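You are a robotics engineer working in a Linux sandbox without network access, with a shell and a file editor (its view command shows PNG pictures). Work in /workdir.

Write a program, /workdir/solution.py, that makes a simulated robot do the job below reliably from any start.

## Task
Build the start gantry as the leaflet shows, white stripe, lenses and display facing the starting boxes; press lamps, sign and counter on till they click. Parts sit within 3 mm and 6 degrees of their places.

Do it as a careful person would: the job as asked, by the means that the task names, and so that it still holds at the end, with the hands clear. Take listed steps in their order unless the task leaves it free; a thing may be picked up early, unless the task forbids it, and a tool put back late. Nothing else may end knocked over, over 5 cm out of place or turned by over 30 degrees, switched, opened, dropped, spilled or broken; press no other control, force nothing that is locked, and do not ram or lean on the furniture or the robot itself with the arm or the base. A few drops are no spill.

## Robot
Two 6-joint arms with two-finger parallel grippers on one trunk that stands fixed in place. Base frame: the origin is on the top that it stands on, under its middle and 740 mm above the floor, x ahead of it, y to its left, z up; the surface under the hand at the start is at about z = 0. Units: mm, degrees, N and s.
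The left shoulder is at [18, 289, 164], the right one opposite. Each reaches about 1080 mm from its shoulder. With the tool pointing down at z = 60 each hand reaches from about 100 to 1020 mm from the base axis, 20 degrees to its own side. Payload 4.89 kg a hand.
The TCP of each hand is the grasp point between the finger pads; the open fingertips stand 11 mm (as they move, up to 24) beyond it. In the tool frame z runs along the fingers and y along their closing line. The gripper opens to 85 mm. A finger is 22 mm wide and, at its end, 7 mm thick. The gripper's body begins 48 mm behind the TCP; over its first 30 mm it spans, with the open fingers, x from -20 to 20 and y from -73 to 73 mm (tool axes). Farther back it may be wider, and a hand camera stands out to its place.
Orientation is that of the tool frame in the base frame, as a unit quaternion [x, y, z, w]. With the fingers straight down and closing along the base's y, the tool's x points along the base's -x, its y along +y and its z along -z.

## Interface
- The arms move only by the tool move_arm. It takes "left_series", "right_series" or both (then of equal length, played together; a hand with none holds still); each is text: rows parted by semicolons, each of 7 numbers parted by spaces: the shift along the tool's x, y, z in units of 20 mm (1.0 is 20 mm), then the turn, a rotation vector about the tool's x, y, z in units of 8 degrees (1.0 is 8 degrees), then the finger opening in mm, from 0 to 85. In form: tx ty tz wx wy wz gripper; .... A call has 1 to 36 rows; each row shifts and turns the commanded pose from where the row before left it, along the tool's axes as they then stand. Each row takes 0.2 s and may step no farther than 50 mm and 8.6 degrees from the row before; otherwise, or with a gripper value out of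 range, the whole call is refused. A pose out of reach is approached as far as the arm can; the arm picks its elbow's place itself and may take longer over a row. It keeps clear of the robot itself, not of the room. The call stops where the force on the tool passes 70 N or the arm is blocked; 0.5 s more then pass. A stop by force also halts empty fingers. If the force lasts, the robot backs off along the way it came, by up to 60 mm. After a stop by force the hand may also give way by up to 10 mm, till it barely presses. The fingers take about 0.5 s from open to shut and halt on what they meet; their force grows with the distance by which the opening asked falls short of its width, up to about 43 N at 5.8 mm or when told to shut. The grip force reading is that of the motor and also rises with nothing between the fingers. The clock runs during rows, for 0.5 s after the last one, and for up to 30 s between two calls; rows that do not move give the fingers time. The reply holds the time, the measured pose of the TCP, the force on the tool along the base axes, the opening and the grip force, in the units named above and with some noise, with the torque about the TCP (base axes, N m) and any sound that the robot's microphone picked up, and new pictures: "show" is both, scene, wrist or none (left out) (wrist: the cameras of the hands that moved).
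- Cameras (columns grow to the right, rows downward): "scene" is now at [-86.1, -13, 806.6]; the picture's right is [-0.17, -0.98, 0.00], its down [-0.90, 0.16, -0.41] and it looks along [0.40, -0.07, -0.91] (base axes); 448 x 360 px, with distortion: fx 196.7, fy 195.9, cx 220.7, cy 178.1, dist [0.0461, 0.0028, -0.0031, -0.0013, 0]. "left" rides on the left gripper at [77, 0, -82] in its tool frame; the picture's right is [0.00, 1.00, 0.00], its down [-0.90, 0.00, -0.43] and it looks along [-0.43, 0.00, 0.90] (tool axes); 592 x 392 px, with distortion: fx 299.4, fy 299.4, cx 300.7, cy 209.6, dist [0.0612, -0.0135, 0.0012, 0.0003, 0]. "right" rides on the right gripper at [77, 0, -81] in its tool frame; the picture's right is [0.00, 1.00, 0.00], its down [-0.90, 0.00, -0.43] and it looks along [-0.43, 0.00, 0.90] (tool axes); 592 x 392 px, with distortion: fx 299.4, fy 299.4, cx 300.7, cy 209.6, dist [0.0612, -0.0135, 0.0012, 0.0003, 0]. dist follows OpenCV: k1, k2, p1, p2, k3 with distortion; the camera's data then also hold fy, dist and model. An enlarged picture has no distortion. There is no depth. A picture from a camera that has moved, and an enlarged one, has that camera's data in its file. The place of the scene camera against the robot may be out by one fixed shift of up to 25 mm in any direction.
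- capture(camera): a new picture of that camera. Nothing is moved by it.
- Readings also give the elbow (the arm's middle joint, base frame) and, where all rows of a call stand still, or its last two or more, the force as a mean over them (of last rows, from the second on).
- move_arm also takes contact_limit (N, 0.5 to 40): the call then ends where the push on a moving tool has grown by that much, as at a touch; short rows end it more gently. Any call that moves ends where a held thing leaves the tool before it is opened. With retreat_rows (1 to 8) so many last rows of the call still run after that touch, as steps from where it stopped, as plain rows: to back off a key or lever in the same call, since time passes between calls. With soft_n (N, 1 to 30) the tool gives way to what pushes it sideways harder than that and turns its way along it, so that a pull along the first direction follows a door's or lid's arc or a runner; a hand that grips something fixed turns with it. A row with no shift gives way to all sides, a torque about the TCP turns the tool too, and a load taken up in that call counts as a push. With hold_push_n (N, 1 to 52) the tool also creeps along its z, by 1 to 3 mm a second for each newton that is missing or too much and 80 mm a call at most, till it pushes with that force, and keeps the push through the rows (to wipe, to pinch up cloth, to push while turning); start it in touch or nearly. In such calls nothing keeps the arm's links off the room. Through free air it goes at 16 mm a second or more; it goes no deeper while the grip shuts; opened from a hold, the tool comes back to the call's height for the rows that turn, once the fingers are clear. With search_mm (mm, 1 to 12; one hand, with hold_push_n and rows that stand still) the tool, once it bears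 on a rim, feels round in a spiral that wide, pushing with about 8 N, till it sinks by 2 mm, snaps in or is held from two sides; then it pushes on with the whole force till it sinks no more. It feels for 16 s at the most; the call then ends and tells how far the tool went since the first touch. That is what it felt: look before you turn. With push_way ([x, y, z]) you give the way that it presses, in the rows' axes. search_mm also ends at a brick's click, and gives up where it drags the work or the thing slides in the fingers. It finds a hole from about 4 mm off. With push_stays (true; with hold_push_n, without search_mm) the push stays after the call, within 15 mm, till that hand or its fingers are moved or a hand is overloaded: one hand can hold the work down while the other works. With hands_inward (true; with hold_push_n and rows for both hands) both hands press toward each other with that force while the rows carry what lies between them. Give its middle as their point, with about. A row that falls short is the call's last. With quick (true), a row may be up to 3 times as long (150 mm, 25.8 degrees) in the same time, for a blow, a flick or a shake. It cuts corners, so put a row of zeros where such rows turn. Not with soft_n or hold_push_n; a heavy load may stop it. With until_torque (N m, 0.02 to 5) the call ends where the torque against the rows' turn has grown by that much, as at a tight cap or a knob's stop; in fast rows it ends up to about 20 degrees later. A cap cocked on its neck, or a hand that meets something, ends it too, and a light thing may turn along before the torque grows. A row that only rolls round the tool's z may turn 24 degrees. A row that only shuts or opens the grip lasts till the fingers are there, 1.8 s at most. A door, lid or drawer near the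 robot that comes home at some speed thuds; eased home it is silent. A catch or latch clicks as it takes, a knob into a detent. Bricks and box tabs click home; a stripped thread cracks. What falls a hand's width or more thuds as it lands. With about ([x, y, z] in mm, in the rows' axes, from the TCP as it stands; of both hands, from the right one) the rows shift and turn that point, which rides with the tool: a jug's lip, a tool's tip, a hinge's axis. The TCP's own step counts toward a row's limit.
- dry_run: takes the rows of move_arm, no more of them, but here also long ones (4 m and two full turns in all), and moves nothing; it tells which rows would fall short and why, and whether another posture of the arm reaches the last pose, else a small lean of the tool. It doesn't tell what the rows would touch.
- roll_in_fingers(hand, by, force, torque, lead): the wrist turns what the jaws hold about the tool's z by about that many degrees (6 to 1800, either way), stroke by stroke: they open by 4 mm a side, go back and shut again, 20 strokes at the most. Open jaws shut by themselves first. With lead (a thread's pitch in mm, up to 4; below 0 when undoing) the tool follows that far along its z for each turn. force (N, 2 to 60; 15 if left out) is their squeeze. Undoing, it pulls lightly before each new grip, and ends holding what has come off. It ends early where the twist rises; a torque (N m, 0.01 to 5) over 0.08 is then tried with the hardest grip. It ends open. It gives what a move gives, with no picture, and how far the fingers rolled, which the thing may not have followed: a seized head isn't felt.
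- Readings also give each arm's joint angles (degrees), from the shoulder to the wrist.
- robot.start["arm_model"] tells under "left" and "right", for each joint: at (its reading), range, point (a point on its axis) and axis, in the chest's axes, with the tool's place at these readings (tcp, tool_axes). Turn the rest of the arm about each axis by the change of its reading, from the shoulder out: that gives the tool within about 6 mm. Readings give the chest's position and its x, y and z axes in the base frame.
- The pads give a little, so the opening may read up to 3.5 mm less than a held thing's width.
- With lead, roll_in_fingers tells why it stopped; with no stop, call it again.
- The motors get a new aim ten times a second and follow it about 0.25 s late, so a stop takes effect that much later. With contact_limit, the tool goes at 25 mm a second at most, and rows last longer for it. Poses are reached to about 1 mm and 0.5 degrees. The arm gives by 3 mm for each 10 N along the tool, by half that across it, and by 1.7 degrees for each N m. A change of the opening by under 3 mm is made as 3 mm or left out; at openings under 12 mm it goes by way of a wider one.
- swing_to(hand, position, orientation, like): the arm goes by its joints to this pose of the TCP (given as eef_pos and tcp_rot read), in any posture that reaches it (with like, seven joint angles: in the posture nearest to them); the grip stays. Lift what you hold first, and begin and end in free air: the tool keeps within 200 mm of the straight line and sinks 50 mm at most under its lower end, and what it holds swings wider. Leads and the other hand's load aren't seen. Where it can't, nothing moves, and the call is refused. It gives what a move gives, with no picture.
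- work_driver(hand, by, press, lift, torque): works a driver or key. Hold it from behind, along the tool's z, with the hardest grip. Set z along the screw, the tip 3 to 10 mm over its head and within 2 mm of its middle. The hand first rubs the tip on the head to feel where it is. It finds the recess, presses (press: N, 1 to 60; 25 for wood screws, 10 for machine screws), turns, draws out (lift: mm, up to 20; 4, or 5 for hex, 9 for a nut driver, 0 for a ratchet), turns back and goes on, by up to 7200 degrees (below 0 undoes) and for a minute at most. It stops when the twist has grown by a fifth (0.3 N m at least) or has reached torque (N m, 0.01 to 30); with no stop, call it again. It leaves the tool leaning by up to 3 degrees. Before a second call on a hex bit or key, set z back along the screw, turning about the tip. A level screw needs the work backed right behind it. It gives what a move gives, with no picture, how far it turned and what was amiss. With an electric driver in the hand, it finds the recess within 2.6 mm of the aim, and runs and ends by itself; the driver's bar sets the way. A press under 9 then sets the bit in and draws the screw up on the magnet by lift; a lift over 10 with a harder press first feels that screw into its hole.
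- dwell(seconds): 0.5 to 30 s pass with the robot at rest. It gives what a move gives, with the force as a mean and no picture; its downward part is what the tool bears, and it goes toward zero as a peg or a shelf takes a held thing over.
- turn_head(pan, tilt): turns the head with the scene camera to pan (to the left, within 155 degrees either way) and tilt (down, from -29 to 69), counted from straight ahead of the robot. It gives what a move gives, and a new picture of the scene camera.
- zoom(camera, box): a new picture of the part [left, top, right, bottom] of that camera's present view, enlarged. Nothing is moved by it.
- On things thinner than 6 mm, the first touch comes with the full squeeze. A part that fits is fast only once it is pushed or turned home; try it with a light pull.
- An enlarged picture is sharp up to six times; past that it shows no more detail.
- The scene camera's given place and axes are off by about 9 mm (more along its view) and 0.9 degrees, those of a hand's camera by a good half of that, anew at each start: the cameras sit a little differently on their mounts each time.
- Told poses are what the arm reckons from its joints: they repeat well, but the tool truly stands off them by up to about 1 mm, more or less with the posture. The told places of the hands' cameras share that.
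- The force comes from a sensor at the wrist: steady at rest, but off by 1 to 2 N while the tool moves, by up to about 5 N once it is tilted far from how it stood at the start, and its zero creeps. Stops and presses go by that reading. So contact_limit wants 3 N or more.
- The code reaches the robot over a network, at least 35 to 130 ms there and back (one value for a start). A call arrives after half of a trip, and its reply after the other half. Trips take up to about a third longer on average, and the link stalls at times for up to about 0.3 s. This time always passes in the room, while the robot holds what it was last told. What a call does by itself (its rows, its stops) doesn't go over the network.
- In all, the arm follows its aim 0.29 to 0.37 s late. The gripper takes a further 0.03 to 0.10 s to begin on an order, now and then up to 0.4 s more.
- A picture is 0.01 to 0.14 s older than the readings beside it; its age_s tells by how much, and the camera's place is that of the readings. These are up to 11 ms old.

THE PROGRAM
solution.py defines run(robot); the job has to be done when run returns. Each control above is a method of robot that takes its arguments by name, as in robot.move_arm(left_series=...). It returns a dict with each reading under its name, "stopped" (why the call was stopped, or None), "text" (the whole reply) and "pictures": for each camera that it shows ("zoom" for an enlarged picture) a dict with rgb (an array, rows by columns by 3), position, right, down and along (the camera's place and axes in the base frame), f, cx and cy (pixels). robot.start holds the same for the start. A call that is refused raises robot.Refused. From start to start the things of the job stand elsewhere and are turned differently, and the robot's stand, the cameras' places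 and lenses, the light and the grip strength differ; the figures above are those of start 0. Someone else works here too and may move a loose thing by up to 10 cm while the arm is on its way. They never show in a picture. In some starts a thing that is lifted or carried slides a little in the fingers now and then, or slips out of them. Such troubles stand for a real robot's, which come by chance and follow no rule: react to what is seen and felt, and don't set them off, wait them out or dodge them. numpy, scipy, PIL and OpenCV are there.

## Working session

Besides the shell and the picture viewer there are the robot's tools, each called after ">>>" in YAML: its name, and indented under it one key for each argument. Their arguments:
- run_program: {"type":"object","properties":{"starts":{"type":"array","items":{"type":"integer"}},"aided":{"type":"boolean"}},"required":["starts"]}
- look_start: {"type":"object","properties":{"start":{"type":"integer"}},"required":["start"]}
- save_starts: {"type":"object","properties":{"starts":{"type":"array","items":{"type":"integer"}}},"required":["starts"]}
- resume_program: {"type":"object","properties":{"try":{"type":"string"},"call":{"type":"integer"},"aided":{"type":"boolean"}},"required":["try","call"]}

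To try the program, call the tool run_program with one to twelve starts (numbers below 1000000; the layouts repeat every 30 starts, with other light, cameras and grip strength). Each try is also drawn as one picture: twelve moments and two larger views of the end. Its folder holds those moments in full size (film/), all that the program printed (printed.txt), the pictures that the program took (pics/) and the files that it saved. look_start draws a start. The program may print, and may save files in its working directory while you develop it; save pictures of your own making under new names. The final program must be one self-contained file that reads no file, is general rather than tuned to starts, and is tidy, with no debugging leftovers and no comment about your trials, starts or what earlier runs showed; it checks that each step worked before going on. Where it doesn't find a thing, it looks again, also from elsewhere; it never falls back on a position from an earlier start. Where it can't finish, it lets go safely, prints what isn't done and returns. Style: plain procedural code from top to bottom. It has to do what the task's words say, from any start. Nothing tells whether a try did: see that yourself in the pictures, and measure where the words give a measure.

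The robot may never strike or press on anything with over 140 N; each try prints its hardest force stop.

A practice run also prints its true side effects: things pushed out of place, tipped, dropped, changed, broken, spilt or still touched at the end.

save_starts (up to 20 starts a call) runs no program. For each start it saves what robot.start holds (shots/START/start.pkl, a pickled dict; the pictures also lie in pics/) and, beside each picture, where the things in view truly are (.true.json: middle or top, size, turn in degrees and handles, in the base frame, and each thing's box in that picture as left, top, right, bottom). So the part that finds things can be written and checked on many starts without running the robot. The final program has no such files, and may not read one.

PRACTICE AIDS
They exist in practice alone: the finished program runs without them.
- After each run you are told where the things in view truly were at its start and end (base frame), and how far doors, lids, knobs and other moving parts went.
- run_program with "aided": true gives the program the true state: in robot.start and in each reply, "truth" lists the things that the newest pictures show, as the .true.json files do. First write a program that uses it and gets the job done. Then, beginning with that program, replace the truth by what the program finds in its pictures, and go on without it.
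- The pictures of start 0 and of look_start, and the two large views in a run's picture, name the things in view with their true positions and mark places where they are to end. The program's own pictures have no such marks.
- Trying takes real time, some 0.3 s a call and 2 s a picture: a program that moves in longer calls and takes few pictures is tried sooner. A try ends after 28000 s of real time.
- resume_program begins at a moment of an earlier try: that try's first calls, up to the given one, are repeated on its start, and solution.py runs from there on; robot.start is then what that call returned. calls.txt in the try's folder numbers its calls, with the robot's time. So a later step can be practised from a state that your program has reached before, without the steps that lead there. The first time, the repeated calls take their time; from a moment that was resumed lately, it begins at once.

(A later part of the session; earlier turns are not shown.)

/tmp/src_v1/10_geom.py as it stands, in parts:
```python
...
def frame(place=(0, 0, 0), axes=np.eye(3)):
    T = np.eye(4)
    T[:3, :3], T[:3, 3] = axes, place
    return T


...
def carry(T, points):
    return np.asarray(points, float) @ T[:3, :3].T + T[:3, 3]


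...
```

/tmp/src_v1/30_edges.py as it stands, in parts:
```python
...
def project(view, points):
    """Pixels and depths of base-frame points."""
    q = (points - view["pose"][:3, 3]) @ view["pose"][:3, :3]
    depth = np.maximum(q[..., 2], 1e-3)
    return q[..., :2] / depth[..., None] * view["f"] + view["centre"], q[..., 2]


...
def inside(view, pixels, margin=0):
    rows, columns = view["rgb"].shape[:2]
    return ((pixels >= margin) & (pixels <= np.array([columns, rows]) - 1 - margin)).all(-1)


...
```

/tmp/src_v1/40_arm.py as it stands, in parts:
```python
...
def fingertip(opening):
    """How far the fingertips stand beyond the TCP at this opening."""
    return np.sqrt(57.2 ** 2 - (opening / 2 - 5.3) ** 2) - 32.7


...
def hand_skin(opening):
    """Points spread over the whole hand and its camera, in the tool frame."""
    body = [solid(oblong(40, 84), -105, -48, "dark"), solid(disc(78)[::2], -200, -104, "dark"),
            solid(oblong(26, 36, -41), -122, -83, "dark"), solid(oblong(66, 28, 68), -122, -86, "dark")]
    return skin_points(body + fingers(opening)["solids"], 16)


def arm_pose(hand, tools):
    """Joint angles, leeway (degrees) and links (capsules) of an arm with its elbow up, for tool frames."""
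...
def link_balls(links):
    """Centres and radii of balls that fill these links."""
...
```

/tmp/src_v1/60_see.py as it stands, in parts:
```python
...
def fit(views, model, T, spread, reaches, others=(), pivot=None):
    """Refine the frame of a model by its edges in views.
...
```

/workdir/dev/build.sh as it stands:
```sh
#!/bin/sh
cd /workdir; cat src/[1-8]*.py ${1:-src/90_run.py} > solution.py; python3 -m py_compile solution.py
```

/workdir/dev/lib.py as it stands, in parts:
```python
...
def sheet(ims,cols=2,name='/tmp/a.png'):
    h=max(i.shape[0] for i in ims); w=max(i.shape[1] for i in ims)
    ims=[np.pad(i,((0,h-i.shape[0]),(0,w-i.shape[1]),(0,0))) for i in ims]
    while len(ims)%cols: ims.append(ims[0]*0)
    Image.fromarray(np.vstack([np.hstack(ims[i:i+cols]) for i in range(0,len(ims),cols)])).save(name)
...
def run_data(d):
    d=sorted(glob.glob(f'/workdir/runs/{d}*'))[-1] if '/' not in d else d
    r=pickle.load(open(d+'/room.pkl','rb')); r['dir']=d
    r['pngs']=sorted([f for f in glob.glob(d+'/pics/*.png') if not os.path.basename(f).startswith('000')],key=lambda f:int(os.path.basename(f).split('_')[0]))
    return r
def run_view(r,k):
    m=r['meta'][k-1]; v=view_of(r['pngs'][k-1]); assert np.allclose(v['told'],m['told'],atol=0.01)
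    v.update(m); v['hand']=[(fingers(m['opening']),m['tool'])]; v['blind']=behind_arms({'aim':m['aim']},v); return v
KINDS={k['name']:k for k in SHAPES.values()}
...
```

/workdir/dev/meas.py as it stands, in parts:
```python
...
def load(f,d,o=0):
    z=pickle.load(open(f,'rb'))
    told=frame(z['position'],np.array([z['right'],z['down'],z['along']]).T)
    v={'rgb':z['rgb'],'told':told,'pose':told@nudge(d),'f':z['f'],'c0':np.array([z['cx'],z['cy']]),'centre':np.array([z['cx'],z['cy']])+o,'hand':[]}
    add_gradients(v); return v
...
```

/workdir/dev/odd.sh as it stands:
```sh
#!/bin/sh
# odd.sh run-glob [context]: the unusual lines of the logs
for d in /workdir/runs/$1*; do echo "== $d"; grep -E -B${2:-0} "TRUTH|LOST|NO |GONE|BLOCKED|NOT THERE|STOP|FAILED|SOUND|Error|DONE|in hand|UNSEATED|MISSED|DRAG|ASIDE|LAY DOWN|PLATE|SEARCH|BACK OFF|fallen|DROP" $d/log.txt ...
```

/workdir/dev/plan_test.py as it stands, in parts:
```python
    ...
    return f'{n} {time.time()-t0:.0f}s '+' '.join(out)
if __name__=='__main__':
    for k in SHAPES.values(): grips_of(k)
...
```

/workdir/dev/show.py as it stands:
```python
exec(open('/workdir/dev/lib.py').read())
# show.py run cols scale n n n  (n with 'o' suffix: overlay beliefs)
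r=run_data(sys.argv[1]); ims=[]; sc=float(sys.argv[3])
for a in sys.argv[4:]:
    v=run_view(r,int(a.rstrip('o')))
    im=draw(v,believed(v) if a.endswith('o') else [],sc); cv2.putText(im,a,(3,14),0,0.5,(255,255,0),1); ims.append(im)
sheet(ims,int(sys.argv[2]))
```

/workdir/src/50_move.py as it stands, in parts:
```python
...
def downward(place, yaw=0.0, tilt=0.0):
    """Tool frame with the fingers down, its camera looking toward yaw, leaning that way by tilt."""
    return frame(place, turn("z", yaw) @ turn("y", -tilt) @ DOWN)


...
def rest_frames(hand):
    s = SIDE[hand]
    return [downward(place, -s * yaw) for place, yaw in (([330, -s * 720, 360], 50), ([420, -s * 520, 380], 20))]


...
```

```bash
cd /workdir; dev/odd.sh 016 0 28; tail -8 runs/016_start0/log.txt | cut -c1-200
```

```text
== /workdir/runs/016_start0
  TRUTH #62 220s red start lamp [224.0, 16.0, 13.0] -57.0 90 off 51
GONE red lamp #62
DRAG sign [ 0.1 -0.7 -1.2] [-90.   0.   0.] tilt 15
  TRUTH #94 430s chequered sign [402.0, -395.0, 8.0] -96.0 101 off 99
DRAG sign [-0.1  0.5 -0.9] [-90.   0.   0.] tilt 15
DRAG sign [ 0.   0.2 -1.2] [-90.   0.   0.] tilt 15
DRAG sign [ 0.5  0.1 -0.9] [-90.   0.   0.] tilt 15
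DRAG sign [ 0.6  0.3 -1.1] [-90.   0.   0.] tilt 15
DRAG sign [-0.3  0.4 -1.2] [-90.   0.   0.] tilt 15
DRAG sign [-0.3  0.6 -1.1] [-90.   0.   0.] tilt 15
DRAG sign [-0.1  0.5 -1.1] [-90.   0.   0.] tilt 15
DRAG sign [-0.5  0.1 -1.2] [-90.   0.   0.] tilt 15
DRAG sign [ 0.6 -0.  -1.2] [-90.   0.   0.] tilt 15
DRAG sign [ 0.1 -0.1 -1.2] [-90.   0.   0.] tilt 15
DRAG sign [-0.1  0.6 -1.3] [-90.   0.   0.] tilt 15
DRAG sign [-0.4 -0.3 -1.1] [-90.   0.   0.] tilt 15
DRAG sign [ 0.5  0.2 -1. ] [-90.   0.   0.] tilt 15
  in hand lap counter #152 0.74 0.86 [0.4 0.1 1.2] [ 0.2  4.9 -0.2] 54.0
NO WAY to take sign
STOP right 10.4 [ 391. -140.  218.] None head pan, tilt: [-9.9, 65.9]
  in hand yellow lamp #207 0.61 0.8 [-4.9  0.4  9.8] [ 0.   3.7 -0. ] 22.0
  TRUTH #208 1500s yellow start lamp [392.0, -179.0, 188.0] -90.0 3 off 5
  in hand yellow lamp #208 0.79 0.92 [ 5.5 -0.7 -4.2] [-0.  -2.5 -0.1] 22.0
STOP right 10.9 [ 392. -175.  223.] None head pan, tilt: [-9.9, 65.9]
STOP right 9.9 [ 391. -209.  218.] None head pan, tilt: [-9.9, 65.9]
  in hand sign #222 0.59 0.68 [-1.5 -1.  -5.1] [ -0.4 -17.7  -0.2] 16.0
NO ROOM over
ASIDE sign
== /workdir/runs/016_start2
  in hand tyre stack #46 0.75 0.94 [-1.  -0.1  4.6] [-0.   0.1 -0. ] 26.0
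  TRUTH #67 249s yellow start lamp [142.0, -297.0, 51.0] -146.0 90 off 5
  in hand yellow lamp #67 0.58 0.8 [ 1.6  0.3 -4.3] [ -0. -10.   0.] 23.9
  TRUTH #68 259s yellow start lamp [338.0, -557.0, 30.0] -150.0 10 off 7
  in hand yellow lamp #68 0.68 0.9 [-5.2 -0.  10. ] [-0.   8.6  0. ] 23.9
  TRUTH #69 265s yellow start lamp [340.0, -561.0, 40.0] -150.0 2 off 5
  TRUTH #75 287s green start lamp [228.0, -285.0, 13.0] -67.0 90 off 67
GONE green lamp #75
  TRUTH #115 485s purple lap counter [490.0, -474.0, 38.0] 0.0 2 off 5
  in hand lap counter #115 0.63 0.98 [-3.4 -0.2  4.6] [0.  1.5 0. ] 53.9
  TRUTH #141 589s red start lamp [250.0, 10.0, 16.0] -121.0 0 off 99
  in hand red lamp #146 0.52 0.94 [ 0.1 -0.1  4.8] [-0.1  0.5  0. ] 22.0
  TRUTH #166 691s chequered sign [459.0, -561.0, 25.0] 179.0 0 off 99
  TRUTH #175 724s purple lap counter [490.0, -470.0, 18.0] 0.0 0 off 99
DONE 764.3
== /workdir/runs/016_start4
  in hand red lamp #70 0.85 0.85 [-0.8 -0.   0.3] [ 0.   3.6 -0. ] 23.9
NO PLAN sign [ 146. -503.    6.]
NO PLAN sign [ 146. -503.    6.]
  in hand tower #116 0.6 0.6 [ 0.1  0.  -0.1] [-0.  0.  0.] 23.9
NO PLAN sign [ 146. -503.    6.]
STOP right 8.2 [ 391. -273.  220.] None head pan, tilt: [-30.2, 63.8]
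  TRUTH #144 594s green start lamp [370.0, -50.0, 16.0] 60.0 0 off 99
NO PLAN sign [ 146. -503.    6.]
FAILED Traceback (most recent call last):
    raise RuntimeError(f"a {kind['name']} is not in its place")
RuntimeError: a sign is not in its place
== /workdir/runs/016_start9
STOP left 224.8 [494. 567. 375.] stopped in row 23 (left hand): the arm was blocked (forearm on something outside); the commanded pose is now the measured one stopped in row 23 (left hand): 
STOP left 213.5 [482. 570. 374.] stopped in row 5 (left hand): the arm was blocked; the commanded pose is now the measured one stopped in row 5 (left hand): the arm was blocked; the commande
STOP left 203.3 [470. 573. 373.] stopped in row 5 (left hand): the arm was blocked (forearm on something outside); the commanded pose is now the measured one stopped in row 5 (left hand): th
  in hand barrier #32 0.56 0.83 [-0.5 -0.1  4.2] [-0.   0.1  0.1] 12.0
  in hand yellow lamp #69 0.45 0.94 [-0.6 -0.1  4.3] [ 0. -2.  0.] 23.9
NO WAY to take yellow lamp
  in hand sign #91 0.98 0.98 [ 0.2 -0.  -0.8] [ 0.   3.2 -0. ] 54.0
   SEARCH [1.3 0.5 0.8] 8.2 
  in hand lap counter #166 0.63 0.9 [-0.6 -0.1  4.3] [-0.   0.3 -0. ] 18.1
DONE 817.0
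                    ~~~~~~~~~~~~^^^^^
  File "solution.py", line 1772, in follow_plate
    find_plate(job)
    ~~~~~~~~~~^^^^^
  File "solution.py", line 817, in find_plate
    raise RuntimeError("the start plate was not found")
RuntimeError: the start plate was not found
```

```bash
cd /workdir; grep -A1 DRAG runs/016_start0/log.txt | sed -n 1,5p; grep -n -A40 "take red lamp.*seat" runs/016_start0/log.txt | cut -c1-140 | head -48; head -4 runs/016_start9/calls.txt | cut -c1-200; grep -n "STOP left" runs/016_start9/log.txt | cut -c1-60; ls runs/016_start9/film
```

```text
DRAG sign [ 0.1 -0.7 -1.2] [-90.   0.   0.] tilt 15
   [0.2, -0.8, 0.2]
--
DRAG sign [-0.1  0.5 -0.9] [-90.   0.   0.] tilt 15
   [0.1, -0.6, 1.3]
114:take red lamp r #198 [ 220. -139.   15.] 0.94 0.8 0.4 tilt 0 seat
115-  support #201 0.82 [ 0.3  0.  -0. ] -0.0
116-   lower [0.5 0.3 1.2] 11.0 
117-   press 16 [0.7 0.6 0.4] 26.1 snap
118-   rest [0.7 0.6 0.4] 26.4 snap
119-STOP right 10.4 [ 391. -140.  218.] None head pan, tilt: [-9.9, 65.9]
120-  seated #202 0.95 0.6 0.4
121-take yellow lamp r #205 [251.  70.  15.] 0.92 0.3 1.3 tilt 1 seat
122-  in hand yellow lamp #207 0.61 0.8 [-4.9  0.4  9.8] [ 0.   3.7 -0. ] 22.0
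123-  TRUTH #208 1500s yellow start lamp [392.0, -179.0, 188.0] -90.0 3 off 5
124-  in hand yellow lamp #208 0.79 0.92 [ 5.5 -0.7 -4.2] [-0.  -2.5 -0.1] 22.0
125-  support #210 0.88 [ 0.6 -0.2 -0. ] 0.1
126-   lower [ 0.9 -0.1  1.7] 11.8 
127-   press 16 [ 1.1 -0.   0.6] 27.2 snap
128-   rest [ 1.1 -0.   0.6] 26.9 snap
129-STOP right 10.9 [ 392. -175.  223.] None head pan, tilt: [-9.9, 65.9]
130-  seated #211 0.93 0.8 0.3
131-take green lamp r #214 [460.  40.  15.] 0.92 0.5 0.4 tilt 1 seat
132-  support #217 0.82 [0.4 0.  0. ] 0.0
133-   lower [-0.1  0.1  1.1] 9.4 
134-   press 16 [0.8 0.2 0.1] 23.8 snap
135-   rest [0.8 0.2 0.1] 23.9 snap
136-STOP right 9.9 [ 391. -209.  218.] None head pan, tilt: [-9.9, 65.9]
137-  seated #218 0.94 0.6 0.4
138-take sign r #221 [371. 100.  24.] 0.91 0.5 0.1 tilt 0 seat
139-  in hand sign #222 0.59 0.68 [-1.5 -1.  -5.1] [ -0.4 -17.7  -0.2] 16.0
140-NO ROOM over
141-ASIDE sign
142-LAY DOWN sign
143-  TRUTH #223 1580s chequered sign [372.0, 100.0, 25.0] 180.0 0 off 99
144-  try #224 sign [373. 100.  24.] 0.77 [(190, 0.93), (188, 0.93)]
145-spot sign [373. 100.  24.] 0.77 [(190, 0.93), (188, 0.93)]
146-  fallen #228 3 [(2309, 0.93, 0)] [372.3 100.1  24. ] [-0.  0.  1.]
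147-take sign r #229 [372. 100.  24.] 0.96 0.5 0.4 tilt 0 seat
148-  support #232 0.42 [-0.5 -0.1 -0. ] -0.0
149-  TRUTH #233 1637s chequered sign [360.0, -230.0, 362.0] -180.0 27 off 6
150-  TRUTH #235 1642s chequered sign [408.0, 60.0, 362.0] -160.0 27 off 6
151-  TRUTH #237 1649s chequered sign [429.0, -486.0, 362.0] 170.0 27 off 6
152-  TRUTH #239 1655s chequered sign [315.0, -206.0, 357.0] -120.0 26 off 11
153-FAILED , place):
154-           ~~~~~^^^^^^^^^^^^^^^^^^
1 1.1 s move_arm
2 2.5 s move_arm
3 8.3 s move_arm
4 10.6 s move_arm
1:STOP left 224.8 [494. 567. 375.] stopped in row 23 (left h
2:STOP left 213.5 [482. 570. 374.] stopped in row 5 (left ha
3:STOP left 203.3 [470. 573. 373.] stopped in row 5 (left ha
00_0s.png
01_28s.png
02_70s.png
03_96s.png
04_139s.png
05_180s.png
06_268s.png
07_336s.png
08_465s.png
09_584s.png
10_764s.png
11_817s.png
```

View /workdir/runs/016_start9/film.png

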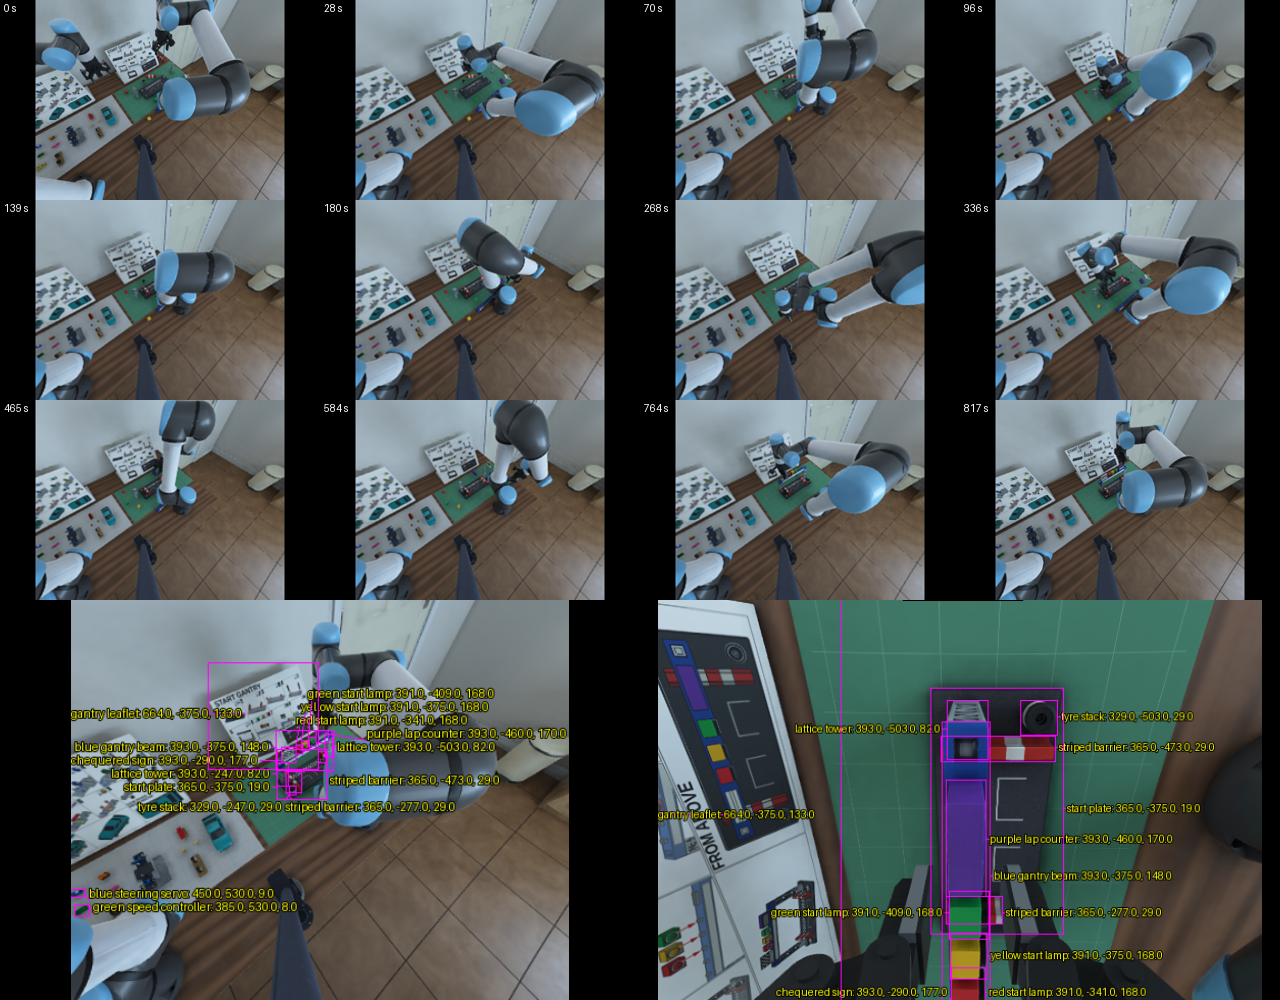

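```bash
cd /workdir; cat > dev/t_room.py <<'E'
import pickle
def run(robot):
    out=[]
    for pan,tilt in ((70,15),(-70,15),(0,5)):
        r=robot.turn_head(pan=pan,tilt=tilt); out.append(r["pictures"]["scene"])
    pickle.dump((out,{k:v for k,v in robot.start.items() if k not in("pictures","truth")}),open("r.pkl","wb"))
E
dev/build.sh dev/t_room.py; python3 - <<'E'
import pickle
for n in range(20):
    s=pickle.load(open(f'/workdir/shots/{n}/start.pkl','rb'))
    print(n,[round(v) for v in s['left_eef_pos']],[round(v) for v in s['left_elbow']],[round(v) for v in s['right_eef_pos']],[round(v) for v in s['right_elbow']],[round(v) for v in s['left_joint angles']])
E
```

```text
0 [548, 125, 272] [123, 393, 583] [515, -353, 273] [16, -406, 587] [18, 9, 0, 91, 100, 90, 18]
1 [561, 3, 322] [186, 345, 563] [555, -470, 335] [50, -409, 589] [28, 20, 0, 70, 90, 90, 28]
2 [561, -26, 323] [199, 331, 555] [209, -790, 306] [63, -304, 573] [30, 23, 0, 66, 89, 90, 30]
3 [643, 76, 269] [222, 357, 552] [582, -535, 286] [90, -427, 588] [19, 24, 0, 72, 96, 90, 19]
4 [471, -54, 250] [159, 338, 569] [297, -771, 267] [44, -337, 581] [37, 18, 0, 84, 101, 90, 37]
5 [561, -4, 331] [189, 342, 562] [399, -596, 294] [-24, -316, 567] [28, 21, 0, 68, 88, 90, 28]
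6 [561, -4, 308] [189, 342, 561] [470, -592, 332] [12, -370, 583] [28, 21, 0, 71, 92, 90, 28]
7 [559, 41, 309] [167, 363, 571] [472, -413, 266] [-29, -384, 578] [25, 16, 0, 76, 93, 90, 25]
8 [556, 69, 246] [159, 371, 574] [529, -377, 268] [29, -407, 588] [23, 15, 0, 88, 103, 90, 23]
9 [474, -34, 281] [147, 350, 574] [382, -456, 329] [-105, -313, 541] [35, 15, 0, 82, 98, 90, 35]
10 [474, -11, 287] [134, 363, 579] [455, -388, 283] [-51, -383, 573] [33, 13, 0, 84, 97, 90, 33]
11 [558, 53, 275] [163, 367, 573] [583, -499, 336] [81, -421, 589] [24, 16, 0, 82, 98, 90, 24]
12 [558, -57, 309] [212, 314, 547] [478, -579, 290] [15, -375, 584] [33, 26, 0, 64, 89, 90, 33]
13 [560, -25, 320] [198, 332, 556] [425, -504, 294] [-54, -335, 565] [30, 23, 0, 66, 89, 90, 30]
14 [540, 151, 274] [105, 401, 586] [566, -400, 251] [69, -415, 589] [15, 6, 0, 94, 100, 90, 15]
15 [558, 60, 340] [156, 371, 575] [485, -353, 266] [-14, -401, 582] [23, 15, 0, 74, 89, 90, 23]
16 [475, -11, 257] [139, 360, 577] [208, -919, 297] [68, -434, 589] [33, 13, 0, 88, 102, 90, 33]
17 [551, 110, 270] [132, 388, 582] [600, -449, 261] [101, -426, 587] [19, 11, 0, 90, 100, 90, 19]
18 [535, 170, 341] [85, 407, 588] [573, -382, 294] [69, -415, 589] [13, 4, 0, 87, 91, 90, 13]
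19 [559, 45, 326] [164, 365, 572] [619, -490, 276] [119, -435, 585] [25, 16, 0, 75, 91, 90, 24]
```

>>> run_program:
  starts: [9,0,4]
  aided: true

```text
start 9: the program ran to its end; ended at 7 s after 3 calls; force stops 0; side effects: none; picture: runs/017_start9/film.png
truly, at the start (base frame, mm): striped barrier middle [484.0, -413.0, 17.0], turned -34.0 degrees; tyre stack middle [472.0, -320.0, 17.0], turned 156.0 degrees; lattice tower middle [381.0, -181.0, 70.0], turned -60.0 degrees; striped barrier middle [613.0, -651.0, 15.0], turned 91.0 degrees; lattice tower middle [406.0, -614.0, 70.0], turned -65.0 degrees; blue gantry beam middle [177.0, -369.0, 15.0], turned -83.0 degrees; red start lamp middle [478.0, -129.0, 13.0], turned 85.0 degrees; yellow start lamp middle [146.0, -144.0, 11.0], turned -11.0 degrees; green start lamp middle [251.0, -291.0, 13.0], turned -145.0 degrees; chequered sign middle [260.0, -694.0, 8.0], turned -24.0 degrees; purple lap counter middle [251.0, -612.0, 11.0], turned 167.0 degrees; teal body shell middle [359.0, 90.0, 24.0], turned -93.0 degrees; start plate middle [365.0, -375.0, 19.0], turned -90.0 degrees; gold thumb nut middle [375.0, 172.0, 8.0], turned -90.0 degrees; red top deck middle [445.0, 200.0, 14.0], turned -90.0 degrees; deck rest middle [445.0, 200.0, 8.0], turned -90.0 degrees
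truly, at the end (base frame, mm): striped barrier middle [484.0, -413.0, 17.0], turned -34.0 degrees; tyre stack middle [472.0, -320.0, 17.0], turned 156.0 degrees; lattice tower middle [381.0, -181.0, 70.0], turned -60.0 degrees; striped barrier middle [613.0, -651.0, 15.0], turned 91.0 degrees; lattice tower middle [406.0, -614.0, 70.0], turned -65.0 degrees; red start lamp middle [478.0, -129.0, 13.0], turned 85.0 degrees; green start lamp middle [251.0, -291.0, 13.0], turned -145.0 degrees; chequered sign middle [260.0, -694.0, 8.0], turned -24.0 degrees; purple lap counter middle [251.0, -612.0, 11.0], turned 167.0 degrees; teal body shell middle [359.0, 90.0, 24.0], turned -93.0 degrees; start plate middle [365.0, -375.0, 19.0], turned -90.0 degrees; gold thumb nut middle [375.0, 172.0, 8.0], turned -90.0 degrees; red top deck middle [445.0, 200.0, 14.0], turned -90.0 degrees; deck rest middle [445.0, 200.0, 8.0], turned -90.0 degrees; gantry leaflet middle [664.0, -375.0, 133.0], turned -90.0 degrees; gold thumb nut middle [375.0, 220.0, 8.0], turned -90.0 degrees

start 0: the program ran to its end; ended at 7 s after 3 calls; force stops 0; side effects: none; picture: runs/017_start0/film.png
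truly, at the start (base frame, mm): striped barrier middle [587.0, 94.0, 15.0], turned -142.0 degrees; tyre stack middle [435.0, 18.0, 17.0], turned -164.0 degrees; lattice tower middle [392.0, 99.0, 70.0], turned -69.0 degrees; striped barrier middle [470.0, -168.0, 17.0], turned 19.0 degrees; tyre stack middle [457.0, -297.0, 17.0], turned 177.0 degrees; lattice tower middle [482.0, -373.0, 70.0], turned -118.0 degrees; blue gantry beam middle [156.0, -200.0, 15.0], turned -37.0 degrees; red start lamp middle [233.0, 66.0, 13.0], turned -54.0 degrees; yellow start lamp middle [239.0, -32.0, 13.0], turned -4.0 degrees; green start lamp middle [474.0, -84.0, 13.0], turned -170.0 degrees; chequered sign middle [402.0, -395.0, 8.0], turned -96.0 degrees; purple lap counter middle [475.0, -440.0, 11.0], turned -170.0 degrees; gantry leaflet middle [664.0, -184.0, 133.0], turned -91.0 degrees; teal body shell middle [359.0, 290.0, 24.0], turned -93.0 degrees; start plate middle [365.0, -175.0, 19.0], turned -90.0 degrees; red top deck middle [445.0, 400.0, 14.0], turned -90.0 degrees
truly, at the end (base frame, mm): striped barrier middle [587.0, 94.0, 15.0], turned -142.0 degrees; tyre stack middle [435.0, 18.0, 17.0], turned -164.0 degrees; striped barrier middle [470.0, -168.0, 17.0], turned 19.0 degrees; tyre stack middle [457.0, -297.0, 17.0], turned 177.0 degrees; lattice tower middle [482.0, -373.0, 70.0], turned -118.0 degrees; green start lamp middle [474.0, -84.0, 13.0], turned -170.0 degrees; chequered sign middle [402.0, -395.0, 8.0], turned -96.0 degrees; purple lap counter middle [475.0, -440.0, 11.0], turned -170.0 degrees; gantry leaflet middle [664.0, -184.0, 133.0], turned -91.0 degrees; teal body shell middle [359.0, 290.0, 24.0], turned -93.0 degrees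; start plate middle [365.0, -175.0, 19.0], turned -90.0 degrees; red top deck middle [445.0, 400.0, 14.0], turned -90.0 degrees; deck rest middle [445.0, 400.0, 8.0], turned -90.0 degrees

start 4: the program ran to its end; ended at 7 s after 3 calls; force stops 0; side effects: none; picture: runs/017_start4/film.png
truly, at the start (base frame, mm): striped barrier middle [100.0, -211.0, 15.0], turned -123.0 degrees; tyre stack middle [460.0, -213.0, 17.0], turned 167.0 degrees; lattice tower middle [442.0, 10.0, 70.0], turned -99.0 degrees; striped barrier middle [414.0, -511.0, 17.0], turned -178.0 degrees; tyre stack middle [497.0, -367.0, 17.0], turned 77.0 degrees; lattice tower middle [479.0, -573.0, 70.0], turned -68.0 degrees; blue gantry beam middle [272.0, -326.0, 16.0], turned -90.0 degrees; red start lamp middle [433.0, 107.0, 13.0], turned 46.0 degrees; yellow start lamp middle [230.0, -94.0, 13.0], turned -160.0 degrees; green start lamp middle [374.0, -21.0, 13.0], turned -4.0 degrees; chequered sign middle [147.0, -503.0, 6.0], turned 71.0 degrees; purple lap counter middle [509.0, -276.0, 11.0], turned 130.0 degrees; gantry leaflet middle [665.0, -288.0, 133.0], turned -90.0 degrees; start plate middle [365.0, -275.0, 19.0], turned -90.0 degrees; teal body shell middle [359.0, 190.0, 24.0], turned -93.0 degrees; red top deck middle [445.0, 300.0, 14.0], turned -90.0 degrees
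truly, at the end (base frame, mm): tyre stack middle [460.0, -213.0, 17.0], turned 167.0 degrees; lattice tower middle [442.0, 10.0, 70.0], turned -99.0 degrees; striped barrier middle [414.0, -511.0, 17.0], turned -178.0 degrees; tyre stack middle [497.0, -367.0, 17.0], turned 77.0 degrees; lattice tower middle [479.0, -573.0, 70.0], turned -68.0 degrees; blue gantry beam middle [272.0, -326.0, 16.0], turned -90.0 degrees; red start lamp middle [433.0, 107.0, 13.0], turned 46.0 degrees; green start lamp middle [374.0, -21.0, 13.0], turned -4.0 degrees; chequered sign middle [147.0, -503.0, 6.0], turned 71.0 degrees; purple lap counter middle [509.0, -276.0, 11.0], turned 130.0 degrees; gantry leaflet middle [665.0, -288.0, 133.0], turned -90.0 degrees; start plate middle [365.0, -275.0, 19.0], turned -90.0 degrees; teal body shell middle [359.0, 190.0, 24.0], turned -93.0 degrees
```

```bash
cd /workdir; python3 - <<'E'
exec(open('/workdir/dev/lib.py').read())
ims=[]
for n in (9,0,4):
    o,s=pickle.load(open(f'runs/017_start{n}/r.pkl','rb')); ims+=[p['rgb'] for p in o]
sheet(ims,3)
E
```

```text
(no output)
```

View /tmp/a.png

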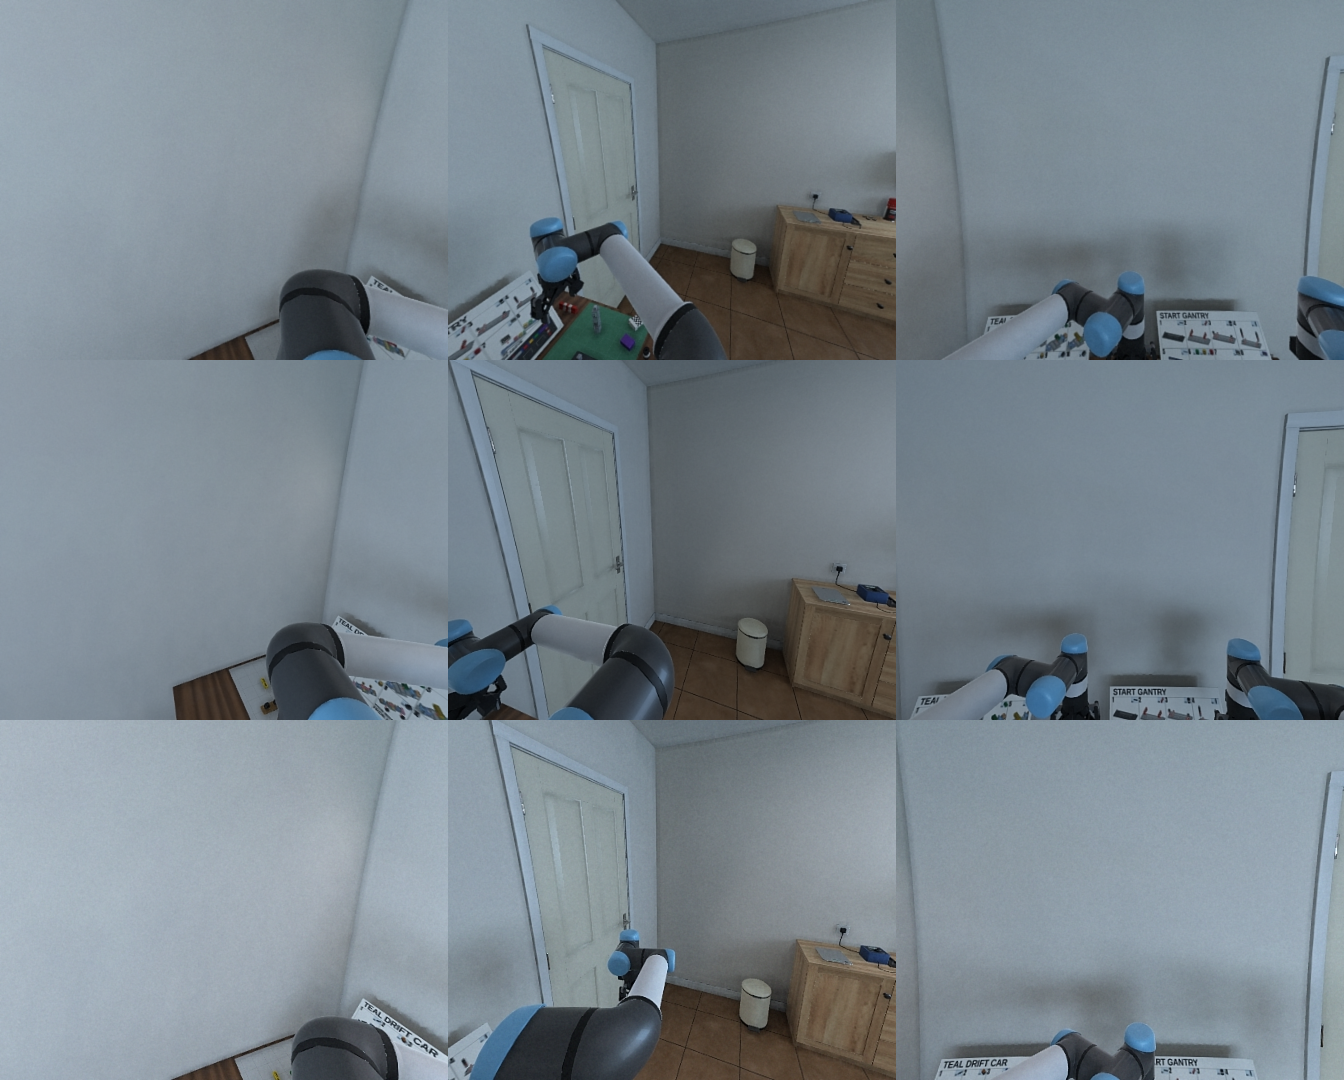

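```bash
cd /workdir; python3 - <<'E'
exec(open('/workdir/dev/lib.py').read())
def ray(p,u):
    K=np.array([[p['f'],0,p['cx']],[0,p.get('fy',p['f']),p['cy']],[0,0,1]]); q=cv2.undistortPoints(np.array([[u]],float),K,np.array(p['dist']))[0,0]
    d=np.array([p['right'],p['down'],p['along']]).T@[*q,1]; o=np.array(p['position']); return (o-d*o[2]/d[2]).round()
for n,us in ((9,[(190,358),(278,322)]),(0,[(173,326),(264,296)]),(4,[(150,358),(293,317)])):
    o,s=pickle.load(open(f'runs/017_start{n}/r.pkl','rb')); print(n,[ray(o[0],u) for u in us])
for T in [downward([494,567,375],a) for a in (20,30,40)]+rest_frames('left')+[downward([380,400,500],a) for a in (0,)]+[downward([330,420,480],20)]:
    J,l,links=arm_pose('left',T[None]); c,r=link_balls(links); print(J.round(),l.round(),(c[0,:,1]+r).max().round(),carry(T,hand_skin(85))[:,1].max().round(),(c[0,:,0]-r).min().round())
for n in range(20):
    for f in glob.glob(f'/workdir/shots/{n}/pics/*scene.true.json'):
        print([ (t['centre'][:2]) for t in json.load(open(f))['things'] if t['name']=='start plate'],end=' ')
E
```

```text
9 [array([-41., 684.,   0.]), array([381., 678.,   0.])]
0 [array([-76., 875.,   0.]), array([408., 871.,   0.])]
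4 [array([-160.,  805.,    0.]), array([483., 753.,   0.])]
[[36. -7. 93. 85. 90. 16.]] [65.] 670.0 643.0 -24.0
[[36. -7. 93. 85. 90.  6.]] [65.] 670.0 640.0 -24.0
[[36. -7. 93. 85. 90. -4.]] [65.] 670.0 636.0 -24.0
[[ 67. -15. 101.  86.  90.  17.]] [56.] 771.0 782.0 -16.0
[[ 37. -19. 101.  82.  90.  17.]] [56.] 621.0 596.0 -93.0
[[ 21. -21.  84.  62.  90.  21.]] [54.] 543.0 474.0 -132.0
[[ 30. -30.  91.  61.  90.  10.]] [45.] 540.0 496.0 -165.0
[[365.0, -175.0]] [[365.0, -175.0]] [[365.0, -275.0]] [] [[365.0, -275.0]] [] [] [[365.0, -175.0]] [[315.0, -125.0]] [[365.0, -375.0]] [[365.0, -175.0]] [[365.0, -175.0]] [[365.0, -175.0]] [[365.0, -175.0]] [] [[315.0, -125.0]] [] [[365.0, -175.0]] [] [[365.0, -175.0]] 
```

```bash
cd /workdir; grep -h STOP runs/01[34]*/log.txt | cut -c1-330 | head -4; python3 dev/show.py 016_start0 3 0.8 207o 208o 210o 222o 232o 90o; grep -n -B2 -A3 "DRAG" runs/016_start0/log.txt | head -8
```

```text
STOP right 0.6 [ 394. -303.  175.] stopped in row 9 (right hand): the held thing left the tool; the commanded pose is now the measured one stopped in row 9 (right hand): the held thing left the tool; the commanded pose is now the measured one
STOP right 11.7 [340. -91. 215.] None head pan, tilt: [-9.0, 64.5]
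STOP right 12.9 [ 341. -125.  215.] None head pan, tilt: [-9.0, 64.5]
STOP right 13.1 [ 339. -156.  215.] None head pan, tilt: [-9.0, 64.5]
44-take green lamp r #88 [475. -83.  13.] 0.89 1.5 2.1 tilt 30 
45-  set down [-0.2  0.1  0.5] [460.  38.   2.] tilt 60
46:DRAG sign [ 0.1 -0.7 -1.2] [-90.   0.   0.] tilt 15
47-   [0.2, -0.8, 0.2]
48-  TRUTH #94 430s chequered sign [402.0, -395.0, 8.0] -96.0 101 off 99
49-spot sign [ 402. -395.    8.] 0.73 [(1279, 0.99)]
50:DRAG sign [-0.1  0.5 -0.9] [-90.   0.   0.] tilt 15
51-   [0.1, -0.6, 1.3]
```

View /tmp/a.png

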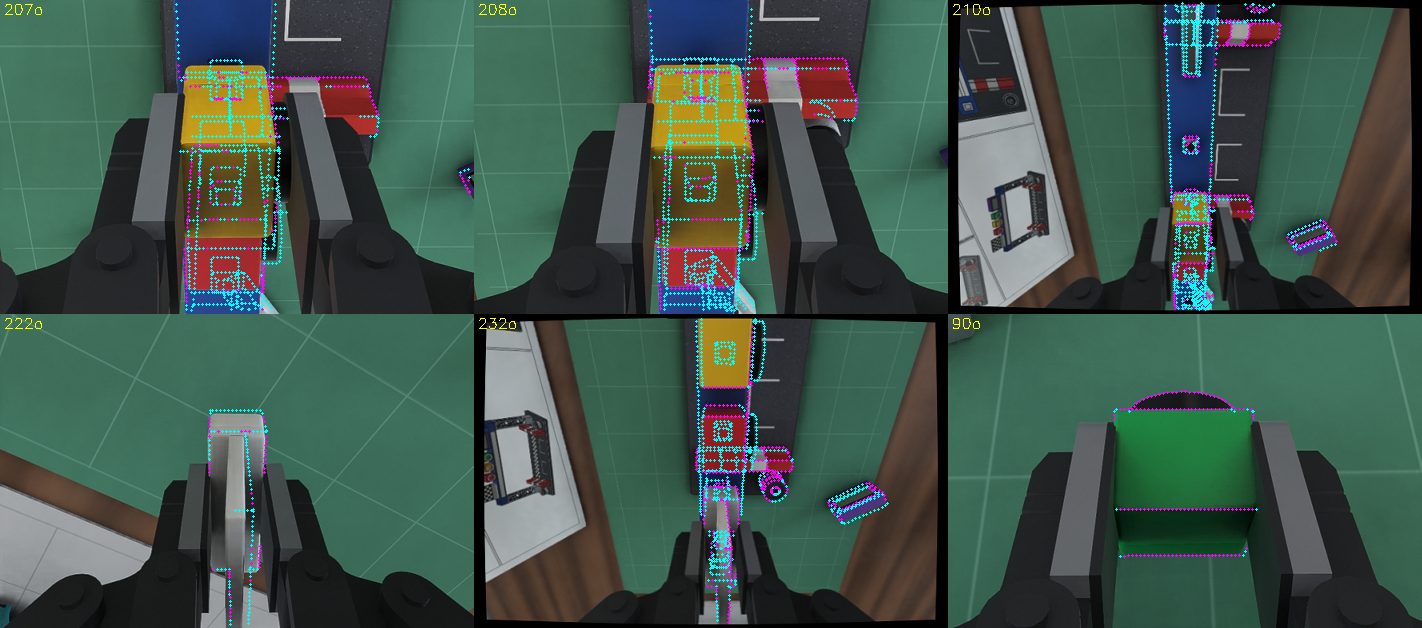

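```bash
cd /workdir; cat > dev/hand_set.py <<'E'
exec(open('/workdir/dev/lib.py').read())
TN={'barrier':'striped barrier','tyre stack':'tyre stack','tower':'lattice tower','beam':'blue gantry beam','red lamp':'red start lamp','yellow lamp':'yellow start lamp','green lamp':'green start lamp','sign':'chequered sign','lap counter':'purple lap counter'}
def hand_cases(runs):
    out=[]
    for d in runs:
        r=run_data(d)
        for k,m in enumerate(r['meta'],1):
            h=[p for p in m['parts'] if p[2]]
            if not h or m['f']<400: continue
            n,T,hand,ih,_=h[0]; c=carry(m['tool']@ih,KINDS[n]['middle'])
            ts=[t for t in m['truth'] if t['name']==TN[n] and np.linalg.norm(t['centre']-c)<45]
            if ts and inside({'rgb':np.zeros((392,592))},project(m,c)[0],-200) and np.linalg.norm(m['tool'][:3,3]-c)<100 and m['tool'][2,3]<330:
                out.append((r,k,n,ih,min(ts,key=lambda t:np.linalg.norm(t['centre']-c))))
    return out
if __name__=='__main__':
  by={}
  for r,k,n,ih,t in hand_cases(sys.argv[1:]):
    v=run_view(r,k); kd=KINDS[n]; tool=v['tool']; pivot=tool@frame([0,0,fingertip(v['opening'])-10])
    T,f,_=fit([v],kd,tool@ih,[2,.5,1,.4,3,.4],(2,1.3,.9,.7),pivot=pivot)
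    T2,f2,_=fit([v],kd,tool@ih,[2,1,1,1.5,3,1.5],(2,1.3,.9,.7),pivot=pivot)
    e=tool[:3,:3].T@(t['centre']-carry(tool@ih,kd['middle']))
    by.setdefault(n.split()[-1]+str(v['opening']),[]).append(f"{f*100:.0f}/{f2*100:.0f}"+(f"{e.round().astype(int).tolist()}".replace(' ','') if np.linalg.norm(e)>2.5 else ''))
  for n,l in by.items(): print(n,' '.join(l))
E
python3 dev/hand_set.py 016_start0 016_start2 016_start9 016_start4 014_start14 014_start0
```

```text
stack26 87/87 96/96 88/87 95/95 80/83 75/75 94/94[3,0,-2] 81/81 88/89 92/92 95/95 75/73 90/90 82/82 81/81 91/92 95/96 94/92 95/94 76/77 79/78 83/84 95/95 84/83 94/95
lamp27 87/85 96/96
lamp24 88/89 90/89 91/91 92/92 90/90 91/91 96/96 92/90 58/60[-4,-1,3] 68/66[-2,-2,6] 92/91[2,-1,-4] 97/97 96/95 81/83[-3,-1,2] 81/82 87/93[-3,-1,0] 90/92 95/95 45/52[-1,0,3] 95/96 83/84[-2,1,1] 84/83 89/85[-2,1,1] 84/85 95/95 95/96 85/88[-3,0,2] 86/89 95/95 91/92 93/93 91/90 83/84[-3,0,1] 58/59[1,0,-3] 85/91 88/88 86/87[-5,0,3] 81/81[-2,0,2] 95/95 94/94 91/92 92/92 91/90 91/92
counter54 93/96 74/75 92/92[-2,0,1] 96/91 97/98 92/92 93/93 94/94 63/62[-4,-1,3] 97/98 92/97 97/97 93/92 97/98 84/83 85/85 88/92 89/92 96/97 97/97 94/96 93/93 95/95 54/52[-4,1,2]
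tower24 70/65 63/65 70/71 70/68 72/74 69/68 69/69 70/78 68/67 68/70 79/79 69/66 74/75 72/72 69/71 60/59 74/73 69/67 71/69 69/67 71/65 66/65 71/69
sign54 97/97 98/98 92/94 98/98 99/99 99/99 99/99 97/96 99/99 98/98 98/98 96/96 97/97 99/99 98/99 98/98 97/97 99/99 97/96[-4,0,1]
lamp22 92/93 94/91 90/90 61/68[-1,1,3] 79/79[4,0,-4] 91/90 93/92 90/89 93/92 52/61[0,1,4] 92/94 96/96 93/94 94/92 94/94 91/91 92/91 90/90 92/92 93/90 90/89 93/93 94/94 93/93 92/93 88/91 90/90 91/92 88/89 85/86 89/94 83/93[-3,1,-1] 86/90
sign16 59/92 91/89 84/87 71/87 87/89 82/95 91/91 92/91 92/92
counter18 85/80 84/85 92/95 63/64[-1,0,3] 94/94 83/87 94/95
barrier12 81/83 56/56[-1,1,3] 82/82 85/83 82/81 79/79 83/83 78/76
```

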